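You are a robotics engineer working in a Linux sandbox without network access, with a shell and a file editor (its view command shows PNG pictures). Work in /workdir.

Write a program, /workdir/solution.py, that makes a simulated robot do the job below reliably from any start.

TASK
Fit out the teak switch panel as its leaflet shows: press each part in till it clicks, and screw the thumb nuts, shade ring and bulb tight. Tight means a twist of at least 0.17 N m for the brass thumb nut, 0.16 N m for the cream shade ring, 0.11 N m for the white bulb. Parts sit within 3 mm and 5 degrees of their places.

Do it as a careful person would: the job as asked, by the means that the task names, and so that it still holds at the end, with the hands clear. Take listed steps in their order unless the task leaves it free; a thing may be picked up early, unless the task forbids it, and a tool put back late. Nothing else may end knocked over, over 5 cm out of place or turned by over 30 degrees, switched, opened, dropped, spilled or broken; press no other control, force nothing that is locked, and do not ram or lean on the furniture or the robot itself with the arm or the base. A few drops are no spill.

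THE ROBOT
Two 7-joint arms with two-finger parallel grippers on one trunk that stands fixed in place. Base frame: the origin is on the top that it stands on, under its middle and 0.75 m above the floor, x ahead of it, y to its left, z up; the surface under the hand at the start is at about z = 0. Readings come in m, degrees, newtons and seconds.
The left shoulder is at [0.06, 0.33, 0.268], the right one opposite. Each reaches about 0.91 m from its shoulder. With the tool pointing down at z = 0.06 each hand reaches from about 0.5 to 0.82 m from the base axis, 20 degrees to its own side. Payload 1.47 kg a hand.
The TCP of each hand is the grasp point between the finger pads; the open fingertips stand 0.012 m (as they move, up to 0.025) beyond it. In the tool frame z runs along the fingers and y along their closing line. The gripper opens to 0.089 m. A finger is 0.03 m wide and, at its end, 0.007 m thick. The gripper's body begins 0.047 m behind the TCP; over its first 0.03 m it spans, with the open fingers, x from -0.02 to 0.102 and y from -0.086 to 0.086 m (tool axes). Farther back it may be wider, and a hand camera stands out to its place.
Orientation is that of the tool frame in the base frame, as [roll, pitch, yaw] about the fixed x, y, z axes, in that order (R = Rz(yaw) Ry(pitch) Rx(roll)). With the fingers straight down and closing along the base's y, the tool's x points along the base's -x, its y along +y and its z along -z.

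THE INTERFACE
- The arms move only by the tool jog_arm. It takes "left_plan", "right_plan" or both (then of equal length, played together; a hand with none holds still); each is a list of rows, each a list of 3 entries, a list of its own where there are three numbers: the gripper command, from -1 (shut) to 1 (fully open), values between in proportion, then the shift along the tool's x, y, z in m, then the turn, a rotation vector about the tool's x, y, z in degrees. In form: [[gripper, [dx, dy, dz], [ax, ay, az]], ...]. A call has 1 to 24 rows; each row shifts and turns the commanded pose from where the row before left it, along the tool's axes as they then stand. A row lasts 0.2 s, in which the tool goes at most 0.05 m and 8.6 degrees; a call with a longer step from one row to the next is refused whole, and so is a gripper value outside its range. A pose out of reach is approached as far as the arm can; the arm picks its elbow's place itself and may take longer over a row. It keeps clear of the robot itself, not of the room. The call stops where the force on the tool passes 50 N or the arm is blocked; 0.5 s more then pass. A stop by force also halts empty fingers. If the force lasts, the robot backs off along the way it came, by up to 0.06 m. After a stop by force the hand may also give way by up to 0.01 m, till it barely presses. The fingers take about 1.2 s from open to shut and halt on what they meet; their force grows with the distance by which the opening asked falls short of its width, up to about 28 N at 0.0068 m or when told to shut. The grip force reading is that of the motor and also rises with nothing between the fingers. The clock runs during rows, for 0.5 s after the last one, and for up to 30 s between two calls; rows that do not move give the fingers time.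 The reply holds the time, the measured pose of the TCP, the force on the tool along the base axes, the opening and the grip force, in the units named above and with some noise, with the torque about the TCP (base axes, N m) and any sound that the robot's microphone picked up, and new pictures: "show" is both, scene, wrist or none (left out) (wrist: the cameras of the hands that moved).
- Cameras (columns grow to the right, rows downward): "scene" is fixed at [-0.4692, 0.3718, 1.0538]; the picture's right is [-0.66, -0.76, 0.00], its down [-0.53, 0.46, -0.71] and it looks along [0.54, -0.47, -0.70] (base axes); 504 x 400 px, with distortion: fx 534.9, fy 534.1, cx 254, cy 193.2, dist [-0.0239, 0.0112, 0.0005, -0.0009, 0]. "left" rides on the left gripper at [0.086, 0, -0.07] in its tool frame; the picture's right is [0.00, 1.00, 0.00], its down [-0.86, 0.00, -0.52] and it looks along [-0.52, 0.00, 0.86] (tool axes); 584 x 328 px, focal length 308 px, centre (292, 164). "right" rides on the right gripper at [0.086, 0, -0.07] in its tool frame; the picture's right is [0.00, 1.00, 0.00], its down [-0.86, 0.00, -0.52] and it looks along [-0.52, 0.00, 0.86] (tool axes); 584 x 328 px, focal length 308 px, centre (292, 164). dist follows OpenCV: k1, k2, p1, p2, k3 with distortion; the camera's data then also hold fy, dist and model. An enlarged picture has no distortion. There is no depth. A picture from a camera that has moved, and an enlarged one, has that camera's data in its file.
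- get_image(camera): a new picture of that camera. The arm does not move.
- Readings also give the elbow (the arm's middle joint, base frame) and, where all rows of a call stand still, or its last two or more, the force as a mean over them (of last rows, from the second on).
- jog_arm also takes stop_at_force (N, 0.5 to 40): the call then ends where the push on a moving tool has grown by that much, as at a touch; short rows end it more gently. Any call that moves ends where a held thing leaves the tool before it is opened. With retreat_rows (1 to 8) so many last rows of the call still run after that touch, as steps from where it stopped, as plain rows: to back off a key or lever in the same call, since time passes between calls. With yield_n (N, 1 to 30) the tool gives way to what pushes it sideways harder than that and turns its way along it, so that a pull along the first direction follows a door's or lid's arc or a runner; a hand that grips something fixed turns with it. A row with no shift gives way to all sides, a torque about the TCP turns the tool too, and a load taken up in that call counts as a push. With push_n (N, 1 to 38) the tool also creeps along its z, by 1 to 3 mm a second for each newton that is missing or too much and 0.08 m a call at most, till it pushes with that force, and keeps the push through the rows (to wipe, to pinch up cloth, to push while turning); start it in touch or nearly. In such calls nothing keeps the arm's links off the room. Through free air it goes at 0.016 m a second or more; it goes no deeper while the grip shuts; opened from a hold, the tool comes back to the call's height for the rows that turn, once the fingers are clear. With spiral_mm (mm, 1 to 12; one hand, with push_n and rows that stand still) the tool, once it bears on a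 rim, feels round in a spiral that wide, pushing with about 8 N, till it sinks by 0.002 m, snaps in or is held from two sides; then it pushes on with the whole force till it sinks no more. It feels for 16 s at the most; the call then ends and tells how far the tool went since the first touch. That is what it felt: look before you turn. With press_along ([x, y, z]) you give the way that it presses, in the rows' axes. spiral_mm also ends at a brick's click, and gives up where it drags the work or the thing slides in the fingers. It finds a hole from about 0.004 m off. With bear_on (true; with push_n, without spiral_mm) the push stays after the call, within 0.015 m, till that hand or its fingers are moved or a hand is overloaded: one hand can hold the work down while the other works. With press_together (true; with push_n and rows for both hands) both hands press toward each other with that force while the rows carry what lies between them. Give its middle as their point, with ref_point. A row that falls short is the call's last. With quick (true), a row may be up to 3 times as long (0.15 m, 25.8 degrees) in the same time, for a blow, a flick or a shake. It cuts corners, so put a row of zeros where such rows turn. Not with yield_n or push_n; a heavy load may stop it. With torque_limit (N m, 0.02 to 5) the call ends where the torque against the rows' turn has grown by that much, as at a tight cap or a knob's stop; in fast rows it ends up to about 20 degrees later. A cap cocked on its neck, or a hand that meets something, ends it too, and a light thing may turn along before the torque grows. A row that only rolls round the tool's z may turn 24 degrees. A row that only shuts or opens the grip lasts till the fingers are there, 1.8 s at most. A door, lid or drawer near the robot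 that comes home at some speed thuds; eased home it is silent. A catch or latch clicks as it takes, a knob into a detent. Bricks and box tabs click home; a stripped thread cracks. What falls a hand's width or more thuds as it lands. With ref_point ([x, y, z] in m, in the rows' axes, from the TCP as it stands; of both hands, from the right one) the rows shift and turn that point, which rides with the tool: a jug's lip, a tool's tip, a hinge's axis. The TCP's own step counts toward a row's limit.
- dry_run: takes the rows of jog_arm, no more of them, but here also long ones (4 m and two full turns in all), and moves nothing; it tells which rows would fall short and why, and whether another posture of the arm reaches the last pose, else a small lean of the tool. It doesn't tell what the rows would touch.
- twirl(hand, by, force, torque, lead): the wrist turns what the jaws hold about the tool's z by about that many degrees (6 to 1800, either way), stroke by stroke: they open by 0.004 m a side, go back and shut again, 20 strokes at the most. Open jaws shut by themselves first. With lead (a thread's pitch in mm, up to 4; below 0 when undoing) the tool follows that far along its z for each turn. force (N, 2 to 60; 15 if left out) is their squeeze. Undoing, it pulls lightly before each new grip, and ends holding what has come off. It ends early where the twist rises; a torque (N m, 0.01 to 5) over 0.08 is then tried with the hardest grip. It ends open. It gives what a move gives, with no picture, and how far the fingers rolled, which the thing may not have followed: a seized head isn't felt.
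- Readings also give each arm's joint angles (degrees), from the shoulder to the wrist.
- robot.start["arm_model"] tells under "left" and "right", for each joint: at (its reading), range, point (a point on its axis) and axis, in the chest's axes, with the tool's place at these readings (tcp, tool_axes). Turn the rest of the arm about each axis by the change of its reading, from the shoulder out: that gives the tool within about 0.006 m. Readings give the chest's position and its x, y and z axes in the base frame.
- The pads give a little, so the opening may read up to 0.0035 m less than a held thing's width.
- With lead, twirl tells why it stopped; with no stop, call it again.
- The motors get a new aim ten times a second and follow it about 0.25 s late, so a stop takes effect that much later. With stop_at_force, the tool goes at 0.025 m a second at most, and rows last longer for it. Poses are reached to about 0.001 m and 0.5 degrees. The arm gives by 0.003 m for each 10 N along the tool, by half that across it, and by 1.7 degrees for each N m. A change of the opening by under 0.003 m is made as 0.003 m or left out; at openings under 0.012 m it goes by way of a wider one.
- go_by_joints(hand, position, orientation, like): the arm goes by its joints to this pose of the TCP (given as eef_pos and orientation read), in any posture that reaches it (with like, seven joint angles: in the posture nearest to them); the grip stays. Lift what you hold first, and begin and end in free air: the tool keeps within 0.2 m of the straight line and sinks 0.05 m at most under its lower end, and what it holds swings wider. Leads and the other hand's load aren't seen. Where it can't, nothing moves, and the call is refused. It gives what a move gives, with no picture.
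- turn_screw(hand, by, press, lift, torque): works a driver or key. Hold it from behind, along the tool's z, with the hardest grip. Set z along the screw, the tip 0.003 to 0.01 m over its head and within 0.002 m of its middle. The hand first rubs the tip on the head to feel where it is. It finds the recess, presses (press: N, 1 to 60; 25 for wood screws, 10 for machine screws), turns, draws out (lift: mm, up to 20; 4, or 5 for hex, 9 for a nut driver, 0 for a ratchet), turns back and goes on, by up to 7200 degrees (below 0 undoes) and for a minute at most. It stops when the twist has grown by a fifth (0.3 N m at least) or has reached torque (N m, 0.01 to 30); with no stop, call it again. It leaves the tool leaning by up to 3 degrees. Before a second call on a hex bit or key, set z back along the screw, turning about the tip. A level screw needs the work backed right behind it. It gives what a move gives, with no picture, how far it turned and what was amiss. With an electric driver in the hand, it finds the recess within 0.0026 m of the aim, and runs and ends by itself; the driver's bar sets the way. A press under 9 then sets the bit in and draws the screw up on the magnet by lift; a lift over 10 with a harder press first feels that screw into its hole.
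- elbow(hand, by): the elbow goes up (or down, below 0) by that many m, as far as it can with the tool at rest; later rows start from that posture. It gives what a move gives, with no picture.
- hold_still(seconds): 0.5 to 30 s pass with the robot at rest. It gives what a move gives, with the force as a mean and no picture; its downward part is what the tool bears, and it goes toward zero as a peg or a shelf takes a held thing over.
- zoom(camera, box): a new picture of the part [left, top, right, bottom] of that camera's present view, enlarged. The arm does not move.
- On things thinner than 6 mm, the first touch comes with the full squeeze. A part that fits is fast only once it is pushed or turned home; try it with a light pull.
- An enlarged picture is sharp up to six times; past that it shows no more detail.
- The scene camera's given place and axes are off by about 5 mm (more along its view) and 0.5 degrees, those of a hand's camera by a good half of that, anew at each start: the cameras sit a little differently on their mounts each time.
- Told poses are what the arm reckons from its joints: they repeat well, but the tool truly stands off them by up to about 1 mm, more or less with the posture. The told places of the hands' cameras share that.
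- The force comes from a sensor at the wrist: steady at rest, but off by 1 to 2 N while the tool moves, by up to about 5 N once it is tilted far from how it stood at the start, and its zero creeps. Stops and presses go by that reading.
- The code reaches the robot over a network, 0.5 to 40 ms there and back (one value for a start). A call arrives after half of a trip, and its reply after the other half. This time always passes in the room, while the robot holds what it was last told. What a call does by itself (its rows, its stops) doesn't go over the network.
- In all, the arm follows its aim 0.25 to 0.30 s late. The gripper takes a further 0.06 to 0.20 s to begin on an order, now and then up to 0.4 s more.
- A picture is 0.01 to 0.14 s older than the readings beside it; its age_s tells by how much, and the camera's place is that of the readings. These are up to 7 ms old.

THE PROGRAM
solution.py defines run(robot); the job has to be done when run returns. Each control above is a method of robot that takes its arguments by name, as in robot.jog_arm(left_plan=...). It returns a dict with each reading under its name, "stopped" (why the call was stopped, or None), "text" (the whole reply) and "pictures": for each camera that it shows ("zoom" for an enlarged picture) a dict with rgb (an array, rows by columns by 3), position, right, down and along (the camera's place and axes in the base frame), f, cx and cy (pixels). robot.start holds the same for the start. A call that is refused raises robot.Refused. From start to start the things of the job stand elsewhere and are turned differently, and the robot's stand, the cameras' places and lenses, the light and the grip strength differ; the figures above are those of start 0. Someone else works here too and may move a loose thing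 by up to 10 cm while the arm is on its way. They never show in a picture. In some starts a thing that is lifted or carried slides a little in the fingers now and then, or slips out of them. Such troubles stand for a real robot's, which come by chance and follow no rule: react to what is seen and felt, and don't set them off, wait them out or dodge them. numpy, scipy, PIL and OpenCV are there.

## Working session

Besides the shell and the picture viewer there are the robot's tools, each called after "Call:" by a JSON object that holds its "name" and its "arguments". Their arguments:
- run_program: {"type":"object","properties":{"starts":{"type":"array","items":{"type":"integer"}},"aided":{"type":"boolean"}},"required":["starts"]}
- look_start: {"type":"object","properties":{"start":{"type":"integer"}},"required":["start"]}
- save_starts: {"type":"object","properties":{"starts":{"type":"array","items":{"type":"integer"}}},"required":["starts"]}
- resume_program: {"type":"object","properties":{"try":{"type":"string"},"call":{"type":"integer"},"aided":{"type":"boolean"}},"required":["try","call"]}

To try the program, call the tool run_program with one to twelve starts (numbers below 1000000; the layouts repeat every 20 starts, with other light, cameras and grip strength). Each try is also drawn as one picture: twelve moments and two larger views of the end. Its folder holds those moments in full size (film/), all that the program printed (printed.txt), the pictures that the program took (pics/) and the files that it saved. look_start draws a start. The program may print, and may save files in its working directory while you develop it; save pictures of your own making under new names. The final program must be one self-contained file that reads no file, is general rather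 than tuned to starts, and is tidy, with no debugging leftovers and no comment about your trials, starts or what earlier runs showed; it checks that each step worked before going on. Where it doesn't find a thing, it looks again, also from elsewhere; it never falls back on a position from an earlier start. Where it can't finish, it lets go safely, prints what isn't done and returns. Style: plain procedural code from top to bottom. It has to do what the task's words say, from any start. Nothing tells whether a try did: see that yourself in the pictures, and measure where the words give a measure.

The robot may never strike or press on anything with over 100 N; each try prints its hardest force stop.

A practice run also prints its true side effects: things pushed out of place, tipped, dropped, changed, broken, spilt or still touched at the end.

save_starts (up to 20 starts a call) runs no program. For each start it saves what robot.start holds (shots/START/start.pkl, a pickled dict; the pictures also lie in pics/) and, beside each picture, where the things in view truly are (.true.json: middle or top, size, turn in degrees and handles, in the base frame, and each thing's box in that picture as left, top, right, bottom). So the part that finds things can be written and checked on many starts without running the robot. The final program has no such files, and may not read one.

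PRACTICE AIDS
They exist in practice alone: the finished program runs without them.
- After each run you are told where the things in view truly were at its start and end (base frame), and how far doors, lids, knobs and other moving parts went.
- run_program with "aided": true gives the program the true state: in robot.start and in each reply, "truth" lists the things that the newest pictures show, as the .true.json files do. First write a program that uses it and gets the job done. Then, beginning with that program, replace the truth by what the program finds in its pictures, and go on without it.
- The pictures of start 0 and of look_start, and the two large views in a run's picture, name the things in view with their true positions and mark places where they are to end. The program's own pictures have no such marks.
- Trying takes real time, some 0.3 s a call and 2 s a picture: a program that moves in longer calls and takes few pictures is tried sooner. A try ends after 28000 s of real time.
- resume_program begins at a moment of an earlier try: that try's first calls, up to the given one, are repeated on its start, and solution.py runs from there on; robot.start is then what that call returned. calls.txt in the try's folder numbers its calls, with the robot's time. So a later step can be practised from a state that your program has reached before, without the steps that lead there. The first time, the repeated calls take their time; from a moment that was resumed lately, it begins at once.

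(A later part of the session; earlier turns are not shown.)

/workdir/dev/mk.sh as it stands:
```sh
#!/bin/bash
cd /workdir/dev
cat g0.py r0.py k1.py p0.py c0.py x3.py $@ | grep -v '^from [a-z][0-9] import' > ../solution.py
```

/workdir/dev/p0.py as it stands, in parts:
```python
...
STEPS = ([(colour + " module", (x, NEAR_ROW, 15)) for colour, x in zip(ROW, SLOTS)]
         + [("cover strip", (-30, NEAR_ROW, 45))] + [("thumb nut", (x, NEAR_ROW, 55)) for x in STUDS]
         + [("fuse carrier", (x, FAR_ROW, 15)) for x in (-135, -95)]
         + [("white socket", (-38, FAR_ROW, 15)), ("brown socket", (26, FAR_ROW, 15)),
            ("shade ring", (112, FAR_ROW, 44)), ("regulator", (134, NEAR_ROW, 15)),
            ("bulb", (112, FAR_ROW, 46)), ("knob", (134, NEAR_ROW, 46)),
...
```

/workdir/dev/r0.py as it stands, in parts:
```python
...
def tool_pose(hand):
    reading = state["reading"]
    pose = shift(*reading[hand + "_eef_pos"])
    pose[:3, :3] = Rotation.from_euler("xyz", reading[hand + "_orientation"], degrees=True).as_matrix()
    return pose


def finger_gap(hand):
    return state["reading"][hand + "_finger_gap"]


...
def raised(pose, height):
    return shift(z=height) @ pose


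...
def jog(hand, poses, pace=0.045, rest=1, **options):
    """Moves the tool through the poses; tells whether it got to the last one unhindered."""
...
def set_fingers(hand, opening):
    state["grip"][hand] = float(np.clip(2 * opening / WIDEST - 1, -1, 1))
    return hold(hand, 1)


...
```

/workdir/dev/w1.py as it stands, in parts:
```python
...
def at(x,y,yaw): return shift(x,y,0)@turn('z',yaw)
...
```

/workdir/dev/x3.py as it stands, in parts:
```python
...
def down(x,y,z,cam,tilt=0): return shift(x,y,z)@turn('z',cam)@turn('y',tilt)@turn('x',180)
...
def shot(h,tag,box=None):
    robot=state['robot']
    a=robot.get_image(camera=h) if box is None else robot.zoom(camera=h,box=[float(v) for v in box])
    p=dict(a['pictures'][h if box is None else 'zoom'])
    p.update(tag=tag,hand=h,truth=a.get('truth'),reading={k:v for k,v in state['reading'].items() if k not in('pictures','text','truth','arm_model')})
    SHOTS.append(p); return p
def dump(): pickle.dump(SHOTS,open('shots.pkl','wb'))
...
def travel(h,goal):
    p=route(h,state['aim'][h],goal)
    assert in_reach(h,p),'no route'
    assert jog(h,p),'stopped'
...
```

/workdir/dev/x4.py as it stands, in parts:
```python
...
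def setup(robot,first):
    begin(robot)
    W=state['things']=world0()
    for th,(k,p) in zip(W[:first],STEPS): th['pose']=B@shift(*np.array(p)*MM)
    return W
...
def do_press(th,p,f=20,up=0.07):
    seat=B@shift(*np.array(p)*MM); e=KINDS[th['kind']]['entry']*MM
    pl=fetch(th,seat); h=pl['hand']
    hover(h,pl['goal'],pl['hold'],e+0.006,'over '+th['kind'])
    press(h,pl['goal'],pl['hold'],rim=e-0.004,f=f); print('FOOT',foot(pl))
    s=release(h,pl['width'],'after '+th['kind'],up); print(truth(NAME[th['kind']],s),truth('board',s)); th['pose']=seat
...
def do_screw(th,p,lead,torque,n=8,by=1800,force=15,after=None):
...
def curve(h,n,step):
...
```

Call:
{"name": "resume_program", "arguments": {"try": "015_start0", "call": 179, "aided": true}}

```text
start 0: the program ran to its end; ended at 509 s after 56 calls; force stops 0; side effects: none; picture: runs/016_start0/film.png
truly, at the start (base frame, m): teak board middle [0.275, -0.35, 0.034], turned -90.0 degrees; cream cover strip middle [0.428, -0.274, 0.005], turned -98.0 degrees; red indicator module middle [0.264, 0.019, 0.022], turned 26.0 degrees; white switch module middle [0.382, -0.08, 0.022], turned 74.0 degrees; white switch module middle [0.119, -0.204, 0.022], turned 97.0 degrees; brown switch module middle [0.34, -0.154, 0.022], turned -92.0 degrees; white switch module middle [0.153, -0.106, 0.022], turned 3.0 degrees; brown switch module middle [0.271, -0.145, 0.022], turned -11.0 degrees; black bell push module middle [0.356, 0.083, 0.022], turned 132.0 degrees; brass thumb nut middle [0.178, 0.121, 0.009], turned -68.0 degrees; brass thumb nut middle [0.172, -0.035, 0.009], turned 59.0 degrees; porcelain fuse carrier middle [0.541, -0.037, 0.022], turned -150.0 degrees; porcelain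 fuse carrier middle [0.44, 0.096, 0.022], turned -32.0 degrees; white socket module middle [0.049, -0.712, 0.015], turned 125.0 degrees; brown socket module middle [0.227, -0.652, 0.015], turned 60.0 degrees; black charger middle [0.316, -0.573, 0.011], turned 119.0 degrees
truly, at the end (base frame, m): teak board middle [0.274, -0.348, 0.034], turned -90.0 degrees; cream cover strip middle [0.229, -0.318, 0.051], turned 90.0 degrees; red indicator module middle [0.23, -0.231, 0.037], turned 90.0 degrees; white switch module middle [0.229, -0.26, 0.037], turned 90.0 degrees; white switch module middle [0.229, -0.289, 0.037], turned 90.0 degrees; brown switch module middle [0.23, -0.318, 0.037], turned 90.0 degrees; brass thumb nut middle [0.229, -0.205, 0.065], turned -100.0 degrees; brass thumb nut middle [0.172, -0.035, 0.009], turned 59.0 degrees; porcelain fuse carrier middle [0.541, -0.037, 0.022], turned -150.0 degrees; white socket module middle [0.049, -0.712, 0.015], turned 125.0 degrees; grey regulator module middle [0.084, -0.451, 0.021], turned 65.0 degrees; white bulb middle [0.272, -0.756, 0.039], turned 146.0 degrees; iron stator middle [0.317, 0.73, 0.008], turned -90.0 degrees; leaflet middle [0.587, -0.35, 0.133], turned -90.0 degrees; steel rotor middle [0.21, 0.38, 0.076], turned -90.0 degrees; short yellow sleeve middle [0.21, 0.19, 0.008], turned -90.0 degrees
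  t438 jog r 229.7 -204.5 87.0 | -179.6 -0.1 71.9 F 0.2 -0.3 -0.2 T 0.04 0.04 0.00 g 0.022 27.3 q 37 -44 -1 178 -0 46 -36   
CURVE -1:-0.12 -3:-0.12 -4:-0.06 -6:-0.05 -8:-0.10 -9:-0.07 -11:-0.05 -12:-0.08
  t448 jog r 229.6 -204.4 86.9 | -179.8 -0.2 83.9 F 0.3 -0.6 -0.4 T 0.07 0.05 -0.01 g 0.0344 0.0 q 39 -44 -4 178 -3 46 -46   
[('brass thu', [0.229, -0.205, 0.065], -74.0, 0), ('brass thu', [0.172, -0.035, 0.009], 59.0, 0)]
  t460 twi r 229.6 -204.3 86.7 | 180.0 -0.2 70.5 F 0.3 -0.4 -0.4 T 0.05 0.06 -0.01 g 0.0344 0.0 q 37 -44 -0 178 0 46 -34 {'by': 90, 'force': 15, 'torque': 0.2, 'lead': 1.0} STOP ['fingers rolled: 10.0', 'strokes: 2', 'stopped: the twist at the wrist rose to the torque asked for']
[('brass thu', [0.229, -0.205, 0.065], -87.0, 0), ('brass thu', [0.172, -0.035, 0.009], 59.0, 0)]
  t461 jog r 229.6 -204.2 86.7 | 180.0 -0.2 70.5 F 0.1 -0.5 -0.2 T 0.08 0.07 -0.01 g 0.022 27.9 q 37 -44 -0 178 0 46 -34   
CURVE 2:0.15 5:0.30 7:0.26 10:0.34 12:0.30 14:0.30 17:0.26 20:0.17 22:0.17 25:0.17 27:0.17 30:0.13 32:0.14 35:0.07 37:0.12 40:0.02 42:0.00 45:-0.06 48:-0.08 50:-0.04 53:-0.18 55:0.01 57:0.15 59:0.23 62:0.26 64:0.22 67:0.21 70:0.17 72:0.24 75:0.21 77:0.08 80:0.13 82:0.06 85:0.07 87:0.01 90:-0.02 92:-0.04 95:-0.02 98:-0.13 100:-0.11
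  t509 jog r 229.6 -204.3 86.5 | 180.0 0.0 -29.6 F 0.2 -0.6 -0.1 T 0.08 0.05 -0.01 g 0.0347 0.1 q 20 -46 23 177 22 48 52   
[('brass thu', [0.229, -0.205, 0.065], -100.0, 0), ('brass thu', [0.172, -0.035, 0.009], 59.0, 0)] [('teak boar', [0.274, -0.348, 0.034], -90.0, 0)]
```

```bash
cd /workdir && cat > dev/e12.py <<'E'
import traceback
def run(robot):
    global B
    B=at(0.2744,-0.3481,-90.2)
    W=setup(robot,9); h='right'
    jog(h,[raised(tool_pose(h),0.07)])
    for n in (10,12,13,14,15,16,17,18,19):
        print('=====',n,STEPS[n])
        try:
            if n==14: do_screw(W[n],STEPS[n][1],2.0,0.22,by=360,after=lambda h:curve(h,8,2.5))
            elif n==16: do_screw(W[n],STEPS[n][1],3.0,0.15,by=360,force=12,after=lambda h:curve(h,5,2))
            else: do_press(W[n],STEPS[n][1])
        except AssertionError:
            traceback.print_exc(limit=-1); set_fingers(h,finger_gap(h)+0.01); jog(h,[raised(tool_pose(h),0.1)])
    travel(h,down(0.33,-0.35,0.25,0)); shot(h,'end'); dump()
E
dev/mk.sh w1.py x4.py e12.py
```

```text
(no output)
```

Call:
{"name": "resume_program", "arguments": {"try": "015_start0", "call": 179, "aided": true}}

```text
start 0: the program ran to its end; ended at 813 s after 173 calls; force stops 0; side effects: none; picture: runs/017_start0/film.png
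truly, at the start (base frame, m): teak board middle [0.275, -0.35, 0.034], turned -90.0 degrees; cream cover strip middle [0.428, -0.274, 0.005], turned -98.0 degrees; red indicator module middle [0.264, 0.019, 0.022], turned 26.0 degrees; white switch module middle [0.382, -0.08, 0.022], turned 74.0 degrees; white switch module middle [0.119, -0.204, 0.022], turned 97.0 degrees; brown switch module middle [0.34, -0.154, 0.022], turned -92.0 degrees; white switch module middle [0.153, -0.106, 0.022], turned 3.0 degrees; brown switch module middle [0.271, -0.145, 0.022], turned -11.0 degrees; black bell push module middle [0.356, 0.083, 0.022], turned 132.0 degrees; brass thumb nut middle [0.178, 0.121, 0.009], turned -68.0 degrees; brass thumb nut middle [0.172, -0.035, 0.009], turned 59.0 degrees; porcelain fuse carrier middle [0.541, -0.037, 0.022], turned -150.0 degrees; porcelain fuse carrier middle [0.44, 0.096, 0.022], turned -32.0 degrees; white socket module middle [0.049, -0.712, 0.015], turned 125.0 degrees; brown socket module middle [0.227, -0.652, 0.015], turned 60.0 degrees; black charger middle [0.316, -0.573, 0.011], turned 119.0 degrees
truly, at the end (base frame, m): teak board middle [0.274, -0.349, 0.034], turned -90.0 degrees; cream cover strip middle [0.23, -0.318, 0.051], turned 90.0 degrees; red indicator module middle [0.23, -0.231, 0.037], turned 90.0 degrees; white switch module middle [0.23, -0.26, 0.037], turned 89.0 degrees; white switch module middle [0.23, -0.289, 0.037], turned 89.0 degrees; brown switch module middle [0.23, -0.318, 0.037], turned 90.0 degrees; white switch module middle [0.23, -0.347, 0.037], turned -90.0 degrees; brown switch module middle [0.23, -0.376, 0.037], turned -90.0 degrees; black bell push module middle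 [0.23, -0.405, 0.037], turned -90.0 degrees; brass thumb nut middle [0.23, -0.205, 0.065], turned -86.0 degrees; brass thumb nut middle [0.172, -0.035, 0.009], turned 59.0 degrees; porcelain fuse carrier middle [0.314, -0.214, 0.038], turned 90.0 degrees; white socket module middle [0.313, -0.311, 0.031], turned -90.0 degrees; brown socket module middle [0.312, -0.375, 0.031], turned 90.0 degrees; black charger middle [0.313, -0.314, 0.076], turned 89.0 degrees; green night light middle [0.312, -0.375, 0.061], turned 90.0 degrees
 333.4 -313.7 96.5 | -180.0 39.8 -1.0 F 2.0 -0.6 7.5 T 0.08 0.12 -0.04 g 0.036 27.5 q 0 9 1 132 2 79 2 {'push_n': 20, 'spiral_mm': 3, 'press_along': [0.64, 0.0, 0.77]}  ['the right tool went since the first touch: [0.0004, -0.0035, 0.0]']
FOOT 44.86800441470023
  t788 jog r 333.2 -313.7 96.4 | -180.0 39.8 -1.0 F 0.2 -0.6 0.2 T 0.05 0.00 -0.06 g 0.0461 0.0 q 0 9 1 132 2 79 2   
  t789 jog r 331.2 -313.6 164.2 | 180.0 39.8 0.0 F 0.4 -0.8 0.0 T 0.07 0.05 -0.08 g 0.0461 0.1 q 1 1 2 128 1 90 2   
[('black cha', [0.313, -0.314, 0.076], 89.0, 180)] [('teak boar', [0.274, -0.349, 0.034], -90.0, 0)]
===== 19 ('night light', (26, 38, 29))
PLAN 0 right 2.4 0.026000000000000002 0.042 slant 0 0
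  t793 jog r 424.3 -493.2 152.7 | 179.9 -0.1 33.8 F 0.3 -0.5 -0.1 T 0.05 0.04 0.00 g 0.0419 0.1 q -8 -8 -16 139 -3 49 -56   
  t794 jog r 424.4 -492.5 72.1 | 180.0 0.0 33.8 F 0.3 -0.1 0.2 T -0.02 0.04 -0.01 g 0.0419 0.0 q -8 3 -16 143 1 34 -59   
  t796 jog r 424.0 -492.9 42.4 | 179.9 0.0 33.8 F 0.2 -0.5 -0.1 T 0.06 0.04 0.00 g 0.0419 0.1 q -8 8 -16 144 4 29 -61 {'stop_at_force': 5}  
  t797 jog r 424.0 -492.9 42.4 | 179.9 0.0 33.8 F 0.2 -0.5 -0.1 T 0.05 0.03 -0.01 g 0.0259 28.2 q -8 8 -16 144 4 29 -61   
  t801 jog r 312.0 -374.1 124.4 | -179.9 -0.1 89.9 F 0.1 -0.5 -0.4 T 0.05 0.01 -0.01 g 0.0259 28.0 q 4 -37 -15 166 -12 50 -91   
  t802 jog r 312.7 -374.4 93.9 | -179.9 -0.1 89.8 F 0.3 -0.2 -0.2 T 0.02 0.05 -0.02 g 0.0259 27.6 q 4 -31 -16 169 -12 42 -91   
seat z 0.07284320833065841
  t804 jog r 313.2 -374.3 80.8 | -180.0 -0.1 89.8 F 1.5 -0.5 -2.9 T 0.06 -0.01 -0.01 g 0.0259 28.0 q 4 -28 -17 170 -13 38 -91 {'stop_at_force': 6} STOP 
  t805 jog r 313.2 -374.5 76.4 | -179.7 -0.1 89.8 F -5.1 0.8 11.5 T 0.09 0.31 0.00 g 0.0259 28.0 q 4 -27 -17 170 -12 37 -91 {'push_n': 12, 'press_along': [-0.0, 0.0, 1.0]}  
  t807 jog r 313.3 -374.5 72.0 | -179.7 -0.1 89.8 F -9.3 1.7 20.2 T 0.04 0.34 0.00 g 0.0259 27.6 q 4 -26 -17 170 -13 36 -91 {'push_n': 20, 'press_along': [-0.0, 0.01, 1.0]}  ['heard: snap']
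FOOT 28.157459437286057
  t808 jog r 313.1 -374.5 72.0 | -179.9 -0.1 89.8 F 0.3 -0.3 0.0 T 0.03 0.06 -0.01 g 0.036 0.1 q 4 -26 -17 170 -13 36 -91   
  t809 jog r 311.8 -374.1 134.3 | 179.9 0.0 89.8 F 0.5 -0.5 -0.1 T 0.06 0.08 -0.01 g 0.036 0.0 q 4 -39 -15 166 -12 53 -91   
[('green nig', [0.312, -0.375, 0.061], 90.0, 0)] [('teak boar', [0.274, -0.349, 0.034], -90.0, 0)]
  t813 jog r 330.3 -350.3 251.2 | -180.0 -0.2 0.1 F 0.5 -0.2 -0.2 T 0.01 0.07 -0.01 g 0.036 0.1 q -16 -42 9 148 6 74 -11
```

```bash
cd /workdir; grep -E '=====|PLAN|FOOT|CURVE|twi|heard|push_n|^\[|Error' runs/017_start0/printed.txt | cut -c1-260 | head -150
```

```text
===== 10 ('fuse carrier', (-135, 38, 15))
PLAN 0 right 2.0 0.0155 0.0315 slant 0 0
  t456 jog r 313.7 -212.4 77.6 | -179.8 0.1 0.1 F -3.4 -0.7 9.9 T 0.02 0.23 -0.01 g 0.0157 27.5 q 30 -21 -6 166 -3 35 27 {'push_n': 12, 'press_along': [0.0, 0.0, 1.0]}  
  t458 jog r 313.7 -212.6 72.5 | -179.7 0.1 0.1 F -6.4 -2.2 16.8 T 0.06 0.22 0.00 g 0.0157 28.0 q 30 -20 -6 166 -3 34 27 {'push_n': 20, 'press_along': [0.0, 0.0, 1.0]}  ['heard: snap']
FOOT 15.511869089313526
[('porcelain', [0.313, -0.213, 0.038], 90.0, 0)] [('teak boar', [0.275, -0.348, 0.034], -90.0, 0)]
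===== 12 ('white socket', (-38, 38, 15))
PLAN 0 right 1.8 0.052000000000000005 0.068 slant 0 0
  t482 jog r 313.1 -310.0 59.3 | -180.0 -0.2 -0.1 F -3.0 0.8 11.3 T 0.17 0.14 -0.02 g 0.052 28.0 q 22 -24 -23 172 -18 32 16 {'push_n': 12, 'press_along': [-0.01, 0.0, 1.0]}  ['heard: snap']
  t484 jog r 313.3 -310.0 59.2 | 180.0 -0.1 -0.1 F -7.7 1.5 20.3 T 0.18 0.24 -0.03 g 0.052 27.3 q 22 -24 -23 171 -17 32 16 {'push_n': 20, 'press_along': [-0.0, 0.0, 1.0]}  
FOOT 16.942265901200376
[('white soc', [0.313, -0.31, 0.031], -90.0, 0)] [('teak boar', [0.274, -0.348, 0.034], -90.0, 0)]
===== 13 ('brown socket', (26, 38, 15))
PLAN 0 right 2.1 0.046 0.062 slant 0 0
  t505 jog r 313.6 -373.4 59.7 | -180.0 0.1 -90.2 F -3.4 3.2 11.3 T 0.15 0.20 0.04 g 0.0461 27.9 q -0 -23 -12 171 -8 32 86 {'push_n': 12, 'press_along': [0.0, 0.0, 1.0]}  
  t507 jog r 313.4 -373.3 58.6 | -180.0 0.2 -90.1 F -6.6 4.2 20.2 T 0.15 0.35 0.05 g 0.0461 28.0 q -0 -22 -12 171 -8 31 86 {'push_n': 20, 'press_along': [0.0, 0.0, 1.0]}  ['heard: snap']
FOOT 15.45162695773019
[('brown soc', [0.313, -0.374, 0.031], 90.0, 0)] [('teak boar', [0.275, -0.348, 0.034], -90.0, 0)]
===== 14 ('shade ring', (112, 38, 44))
PLAN 0 right 1.0 0.0535 0.0695 slant 0 0
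PLAN 0 right 1.1 0.0535 0.0695 slant 0 0
FOOT 47.59470808936388
  t539 jog r 312.2 -460.1 72.6 | 179.7 0.1 -60.3 F -1.8 0.6 6.0 T 0.08 0.14 -0.01 g 0.0533 27.4 q -7 -20 -23 165 -14 35 43 {'push_n': 6}  
FOOT 47.59470808936388
  t568 twi r 313.3 -461.7 71.3 | 179.4 -0.1 -60.2 F 0.4 -0.7 0.0 T 0.09 0.08 -0.01 g 0.0664 0.0 q -44 -19 19 165 10 34 26 {'by': 360, 'force': 15, 'torque': 0.22, 'lead': 2.0}  ['fingers rolled: 360.0', 'strokes: 4']
FOOT 46.295736393126106 [('cream sha', [0.312, -0.461, 0.054], -6.0, 0)]
  t604 twi r 312.6 -460.4 70.0 | 178.8 0.1 -63.0 F 0.2 -0.5 0.0 T 0.06 0.03 -0.01 g 0.0664 0.0 q -45 -19 20 165 10 34 29 {'by': 360, 'force': 15, 'torque': 0.22, 'lead': 2.0} STOP ['fingers rolled: 350.0', 'strokes: 5', 'stopped: the twist at the wrist rose to
FOOT 44.9998494672184 [('cream sha', [0.312, -0.461, 0.052], 4.0, 0)]
CURVE 2:0.23 4:0.27 6:0.26 9:0.28 11:0.58 12:1.10 15:1.02 18:0.87
[('cream sha', [0.312, -0.461, 0.052], -7.0, 0)] [('teak boar', [0.274, -0.349, 0.034], -90.0, 0)]
===== 15 ('regulator', (134, -45, 15))
PLAN 0 right 3.9 0.046 0.062 slant 22 22
  t634 jog r 229.4 -484.4 64.5 | -179.9 21.9 -90.2 F -0.1 1.0 11.4 T 0.13 0.08 0.01 g 0.0461 27.6 q -51 -15 -2 162 16 52 25 {'push_n': 12, 'press_along': [0.37, -0.0, 0.93]}  
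  t636 jog r 229.4 -484.4 63.3 | 180.0 21.9 -90.3 F -4.3 2.2 19.3 T 0.11 0.12 -0.01 g 0.0461 27.8 q -51 -14 -2 162 16 51 25 {'push_n': 20, 'press_along': [0.37, 0.0, 0.93]}  ['heard: snap']
FOOT 15.834113265300923
[('grey regu', [0.229, -0.483, 0.036], 90.0, 0)] [('teak boar', [0.274, -0.349, 0.034], -90.0, 0)]
===== 16 ('bulb', (112, 38, 46))
PLAN 0 right 0.9 0.0458 0.0618 slant 0 0
FOOT 52.0252749494712
  t659 jog r 312.8 -460.6 123.2 | -180.0 -0.2 -30.2 F -1.0 -0.9 6.5 T 0.07 0.08 0.01 g 0.0419 26.4 q -35 -29 8 162 5 46 -1 {'push_n': 6}  
FOOT 52.0252749494712
  t679 twi r 312.6 -460.4 120.4 | -180.0 0.2 150.1 F 0.1 -0.5 -0.2 T 0.06 0.01 -0.01 g 0.0612 0.0 q -61 -33 36 161 25 49 163 {'by': 360, 'force': 12, 'torque': 0.15, 'lead': 3.0}  ['fingers rolled: 360.0', 'strokes: 3']
FOOT 49.22527494947119 [('white bul', [0.312, -0.461, 0.087], 174.0, 0)]
  t717 twi r 312.4 -460.3 117.8 | 179.9 -0.2 -144.2 F 0.3 -0.7 -0.4 T 0.08 0.03 -0.01 g 0.0616 0.0 q -50 -30 25 162 16 47 104 {'by': 360, 'force': 12, 'torque': 0.15, 'lead': 3.0} STOP ['fingers rolled: 316.0', 'strokes: 4', 'stopped: the twist at the wrist ro
FOOT 46.62538335474917 []
CURVE 2:0.17 4:0.17 5:0.40 7:0.33 9:0.24
[] [('teak boar', [0.274, -0.349, 0.034], -90.0, 0)]
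===== 17 ('knob', (134, -45, 46))
PLAN 0 right 1.5 0.0274 0.0434 slant 12 12
AssertionError: stopped
===== 18 ('charger', (-38, 38, 29))
PLAN 0 right 4.8 0.036000000000000004 0.047 slant 50 40
  t770 jog r 333.0 -310.2 96.3 | -180.0 39.9 -0.3 F 0.2 -0.8 9.3 T 0.13 0.14 -0.07 g 0.036 27.8 q 1 9 2 132 2 79 2 {'push_n': 12, 'press_along': [0.64, -0.0, 0.77]}  
  t786 jog r 333.4 -313.7 96.5 | -180.0 39.8 -1.0 F 2.0 -0.6 7.5 T 0.08 0.12 -0.04 g 0.036 27.5 q 0 9 1 132 2 79 2 {'push_n': 20, 'spiral_mm': 3, 'press_along': [0.64, 0.0, 0.77]}  ['the right tool went since the first touch: [0.0004, -0.0035, 0.0]']
FOOT 44.86800441470023
[('black cha', [0.313, -0.314, 0.076], 89.0, 180)] [('teak boar', [0.274, -0.349, 0.034], -90.0, 0)]
===== 19 ('night light', (26, 38, 29))
PLAN 0 right 2.4 0.026000000000000002 0.042 slant 0 0
  t805 jog r 313.2 -374.5 76.4 | -179.7 -0.1 89.8 F -5.1 0.8 11.5 T 0.09 0.31 0.00 g 0.0259 28.0 q 4 -27 -17 170 -12 37 -91 {'push_n': 12, 'press_along': [-0.0, 0.0, 1.0]}  
  t807 jog r 313.3 -374.5 72.0 | -179.7 -0.1 89.8 F -9.3 1.7 20.2 T 0.04 0.34 0.00 g 0.0259 27.6 q 4 -26 -17 170 -13 36 -91 {'push_n': 20, 'press_along': [-0.0, 0.01, 1.0]}  ['heard: snap']
FOOT 28.157459437286057
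[('green nig', [0.312, -0.375, 0.061], 90.0, 0)] [('teak boar', [0.274, -0.349, 0.034], -90.0, 0)]
```

```bash
cd /workdir/dev; ls; cat g0.py
```

```text
c0.py
e1.py
e10.py
e11.py
e12.py
e2.py
e3.py
e4.py
e5.py
e6.py
e7.py
e8.py
e9.py
g0.py
k0.py
k1.py
m0.py
meas.py
mk.sh
p0.py
r0.py
sheet.py
t1.py
t2.py
t3.py
t4.py
w0.py
w1.py
x0.py
x1.py
x2.py
x3.py
x4.py
import heapq

import cv2
import numpy as np
from scipy.optimize import least_squares
from scipy.spatial import ConvexHull
from scipy.spatial.transform import Rotation

MM = 0.001
UP = np.array([0.0, 0.0, 1.0])

# ---------------------------------------------------------------- poses


def turn(axis, degrees):
    """4x4 turn about the x, y or z axis."""
    pose = np.eye(4)
    i, j = {"x": (1, 2), "y": (2, 0), "z": (0, 1)}[axis]
    c, s = np.cos(np.radians(degrees)), np.sin(np.radians(degrees))
    pose[i, i], pose[i, j], pose[j, i], pose[j, j] = c, -s, s, c
    return pose


def shift(x=0.0, y=0.0, z=0.0):
    pose = np.eye(4)
    pose[:3, 3] = x, y, z
    return pose


def step_pose(step):
    """Pose from three shifts (m) and a rotation vector (rad)."""
    pose = shift(*step[:3])
    pose[:3, :3] = cv2.Rodrigues(np.array(step[3:], float))[0]
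    return pose


def pose_step(pose):
    return np.r_[pose[:3, 3], Rotation.from_matrix(pose[:3, :3]).as_rotvec()]


def inverse(pose):
    back = np.eye(4)
    back[:3, :3] = pose[:3, :3].T
    back[:3, 3] = -pose[:3, :3].T @ pose[:3, 3]
    return back


def carried(pose, points):
    return np.asarray(points) @ pose[:3, :3].T + pose[:3, 3]


def apart(a, b):
    """Distance (m) and angle (degrees) between two poses."""
    cosine = (np.sum(a[:3, :3] * b[:3, :3]) - 1) / 2
    return np.linalg.norm(a[:3, 3] - b[:3, 3]), np.degrees(np.arccos(np.clip(cosine, -1, 1)))


def heading(direction):
    return np.degrees(np.arctan2(direction[1], direction[0]))


# ---------------------------------------------------------------- shapes (given in mm)


def oblong(width, depth, z, radius=0.01, x=0.0, y=0.0):
    angles = np.radians([0, 45, 90] if radius > 0.5 else [45])
    points = []
    for quarter, (sx, sy) in enumerate([(1, 1), (-1, 1), (-1, -1), (1, -1)]):
        for a in angles + quarter * np.pi / 2:
            points.append([x + sx * (width / 2 - radius) + radius * np.cos(a),
                           y + sy * (depth / 2 - radius) + radius * np.sin(a), z])
    return np.array(points) * MM


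def circle(radius, z, x=0.0, y=0.0):
    a = np.linspace(0, 2 * np.pi, 24 if radius > 4.5 else 12, endpoint=False)
    return np.stack([x + radius * np.cos(a), y + radius * np.sin(a), z + 0 * a], 1) * MM


def block(width, depth, low, high, radius=2.0, bevels=(0.0, 0.0), taper=0.0):
    """Corner points of a block with rounded uprights and bevelled lower and upper rims."""
    levels = [(low, bevels[0]), (low + bevels[0], 0), (high - bevels[1], taper), (high, taper + bevels[1])]
    return np.vstack([oblong(width - 2 * less, depth - 2 * less, z, max(radius - less + taper, 0.6))
                      for z, less in levels])


def turned(profile, x=0.0, y=0.0):
    """Corner points of a round body from (radius, height) pairs."""
    return np.vstack([circle(radius, z, x, y) for radius, z in profile])


def convex_body(points):
    """Faces and edges of the hull of some points; each edge knows the normals on its two sides."""
    hull = ConvexHull(points)
    normals = hull.equations[:, :3]
    edges = []
    for face, (corners, neighbours) in enumerate(zip(hull.simplices, hull.neighbors)):
        for k, other in enumerate(neighbours):
            if other > face and normals[face] @ normals[other] < 0.99999:
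                edges.append([points[corners[k - 1]], points[corners[k - 2]], normals[face], normals[other]])
    return {"points": points[hull.vertices], "planes": np.unique(hull.equations.round(6), axis=0),
            "edges": np.array(edges)}


def make_shape(bodies, marks=()):
    """A shape of convex bodies; marks are closed outlines, anticlockwise as seen from outside."""
    bodies = [convex_body(points) for points in bodies]
    edges = [body["edges"] for body in bodies]
    for outline in marks:
        following = np.roll(outline, -1, 0)
        normal = np.cross(outline, following).sum(0)
        normal = np.tile(normal / np.linalg.norm(normal), (len(outline), 1))
        edges.append(np.stack([outline, following, normal, normal], 1))
    edges = np.vstack(edges)
    bend = np.sum(edges[:, 2] * edges[:, 3], 1)
    points = np.vstack([body["points"] for body in bodies])
    middle = (points.min(0) + points.max(0)) / 2
    return {"bodies": bodies, "marks": marks, "edges": edges, "sharp": (bend < 0.4) | (bend > 0.99999),
            "points": points, "low": points.min(0), "high": points.max(0), "middle": middle, "radius": np.linalg.norm(points - middle, axis=1).max()}


# ---------------------------------------------------------------- fitting shapes to pictures


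def make_view(picture, camera):
    tones = np.sqrt(picture["rgb"].astype(np.float32) + 4) * 16
    return {"rgb": picture["rgb"], "tones": cv2.GaussianBlur(tones, (0, 0), 0.8), "camera": camera,
            "f": picture["f"], "centre": np.array([picture["cx"], picture["cy"]]) - 0.5}


def told_camera(picture):
    camera = shift(*picture["position"])
    axes = np.stack([picture["right"], picture["down"], picture["along"]], 1)
    camera[:3, :3] = Rotation.from_matrix(axes).as_matrix()
    return camera


def pixels_of(view, points):
    local = carried(inverse(view["camera"]), points)
    return view["centre"] + view["f"] * local[..., :2] / np.maximum(local[..., 2:], 1e-3)


def in_picture(view, pixels, margin=3):
    height, width = view["rgb"].shape[:2]
    return np.all((pixels > margin) & (pixels < np.array([width, height]) - 1 - margin), -1)


def hidden_by(shape, pose, eye, points, grow):
    """Which points have the shape, grown by so much, between them and the eye."""
    back = inverse(pose)
    eye, points = carried(back, eye), carried(back, points)
    rays = points - eye
    reach = np.clip(rays @ (shape["middle"] - eye) / np.sum(rays * rays, 1), 0, 1)
    near = np.linalg.norm(eye + rays * reach[:, None] - shape["middle"], axis=1) < shape["radius"] + 0.004
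    hidden = np.zeros(len(points), bool)
    for body in shape["bodies"] if near.any() else []:
        normals = body["planes"][:, :3]
        outside = normals @ eye + body["planes"][:, 3] - grow
        rate = rays[near] @ normals.T
        crossing = -outside / np.where(np.abs(rate) < 1e-12, 1e-12, rate)
        enters = np.where(rate < 0, crossing, 0).max(1)
        leaves = np.where(rate >= 0, crossing, 1).min(1)
        hidden[near] |= enters < np.minimum(leaves, 1)
    return hidden


def seen_edges(shape, pose, view, others=(), spacing=4.0):
    """Points along the shape's visible edges and the edges' directions, in the shape's own frame."""
    eye = view["camera"][:3, 3]
    start, end, left, right = shape["edges"].transpose(1, 0, 2)
    sight = carried(inverse(pose), eye) - (start + end) / 2
    distance = np.linalg.norm(sight, axis=1)
    faces_left, faces_right = np.sum(sight * left, 1) > 0, np.sum(sight * right, 1) > 0
    shown = (faces_left != faces_right) | (shape["sharp"] & faces_left)
    start, run, sight, distance = start[shown], (end - start)[shown], sight[shown], distance[shown]
    length = np.linalg.norm(np.cross(run, sight), axis=1) * view["f"] / distance ** 2
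    ends = np.cumsum(length)
    at = np.arange(spacing / 2, ends[-1], spacing)
    edge = np.searchsorted(ends, at)
    points = start[edge] + run[edge] * (1 - (ends[edge] - at) / length[edge])[:, None]
    world = carried(pose, points)
    keep = in_picture(view, pixels_of(view, world))
    keep[keep] = ~hidden_by(shape, pose, eye, world[keep], -0.15 * MM)
    for other, other_pose in others:
        keep[keep] = ~hidden_by(other, other_pose, eye, world[keep], other.get("halo", -0.15 * MM))
    return points[keep], (run / np.linalg.norm(run, axis=1)[:, None])[edge][keep]


def edge_pixels(view, pose, points, directions):
    """Where edge points lie in the picture, and the unit vectors across the edges there."""
    pixels = pixels_of(view, carried(pose, points))
    along = pixels_of(view, carried(pose, points + directions * 1e-4)) - pixels
    along /= np.linalg.norm(along, axis=1)[:, None] + 1e-12
    return pixels, np.stack([-along[:, 1], along[:, 0]], 1)


def nearest_edges(view, pixels, across, reach):
    """For each point, how far across the nearest clear edge lies (px) and how clear it is (0 to 1)."""
    half = int(np.ceil(2 * reach)) + 3
    steps = np.arange(-half, half + 1.0)
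    along = np.stack([across[:, 1], -across[:, 0]], 1)
    lines = pixels[:, None] + across[:, None] * steps[None, :, None]
    profile = sum(cv2.remap(view["tones"], (lines + along[:, None] * side).astype(np.float32), None,
                            cv2.INTER_LINEAR, borderMode=cv2.BORDER_REPLICATE) for side in (-1.5, 0, 1.5)) / 3
    slope = np.linalg.norm(profile[:, 2:] - profile[:, :-2], axis=2) / 2
    before, here, after = slope[:, :-2], slope[:, 1:-1], slope[:, 2:]
    offsets = steps[2:-2] + np.clip((before - after) / (2 * (before - 2 * here + after) - 1e-6), -0.5, 0.5)
    clear = np.where((here > before) & (here >= after), here ** 2 / (here ** 2 + 6.0 ** 2), 0)
    best = np.argmax(clear * np.exp(-0.5 * (offsets / reach) ** 2), 1)
    rows = np.arange(len(pixels))
    return offsets[rows, best], clear[rows, best]


def fit_shape(shape, pose, view, spread, others=(), reaches=(4, 3, 2, 1.5, 1, 1), axes=None):
    """Moves a shape onto the picture's edges.

    spread is how far it may be off in three shifts (mm) and three turns (degrees), about its middle and along
    the given axes. Returns the pose, the share of its edges that the picture shows, and their number.
    """
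    spread = np.array(spread, float) * np.repeat([MM, np.pi / 180], 3)
    frame = shift(*carried(pose, shape["middle"]))
    if axes is not None:
        frame[:3, :3] = axes[:3, :3]
    inside = inverse(frame) @ pose
    amounts = np.zeros(6)
    share, points = 0.0, []
    for turn_number, reach in enumerate(reaches):
        if turn_number % 2 == 0:
            points, directions = seen_edges(shape, pose, view, others)
        if len(points) < 8:
            return pose, 0.0, len(points)
        pixels, across = edge_pixels(view, pose, points, directions)
        offsets, clear = nearest_edges(view, pixels, across, reach)
        share = np.mean(clear * np.exp(-0.5 * (offsets / 1.5) ** 2))
        moved = [frame @ step_pose((amounts + 1e-3 * unit) * spread) @ inside for unit in np.eye(6)]
        rates = np.stack([np.sum((pixels_of(view, carried(m, points)) - pixels) * across, 1) for m in moved], 1) / 1e-3
        change = np.zeros(6)
        for _ in range(3):
            weights = 0.5 * clear / (1 + ((offsets - rates @ change) / (0.6 * reach)) ** 2) ** 2 / reach ** 2
            change = np.linalg.solve(rates.T @ (rates * weights[:, None]) + np.eye(6),
                                     rates.T @ (weights * offsets) - amounts)
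        amounts += change
        pose = frame @ step_pose(amounts * spread) @ inside
    return pose, share, len(points)
```

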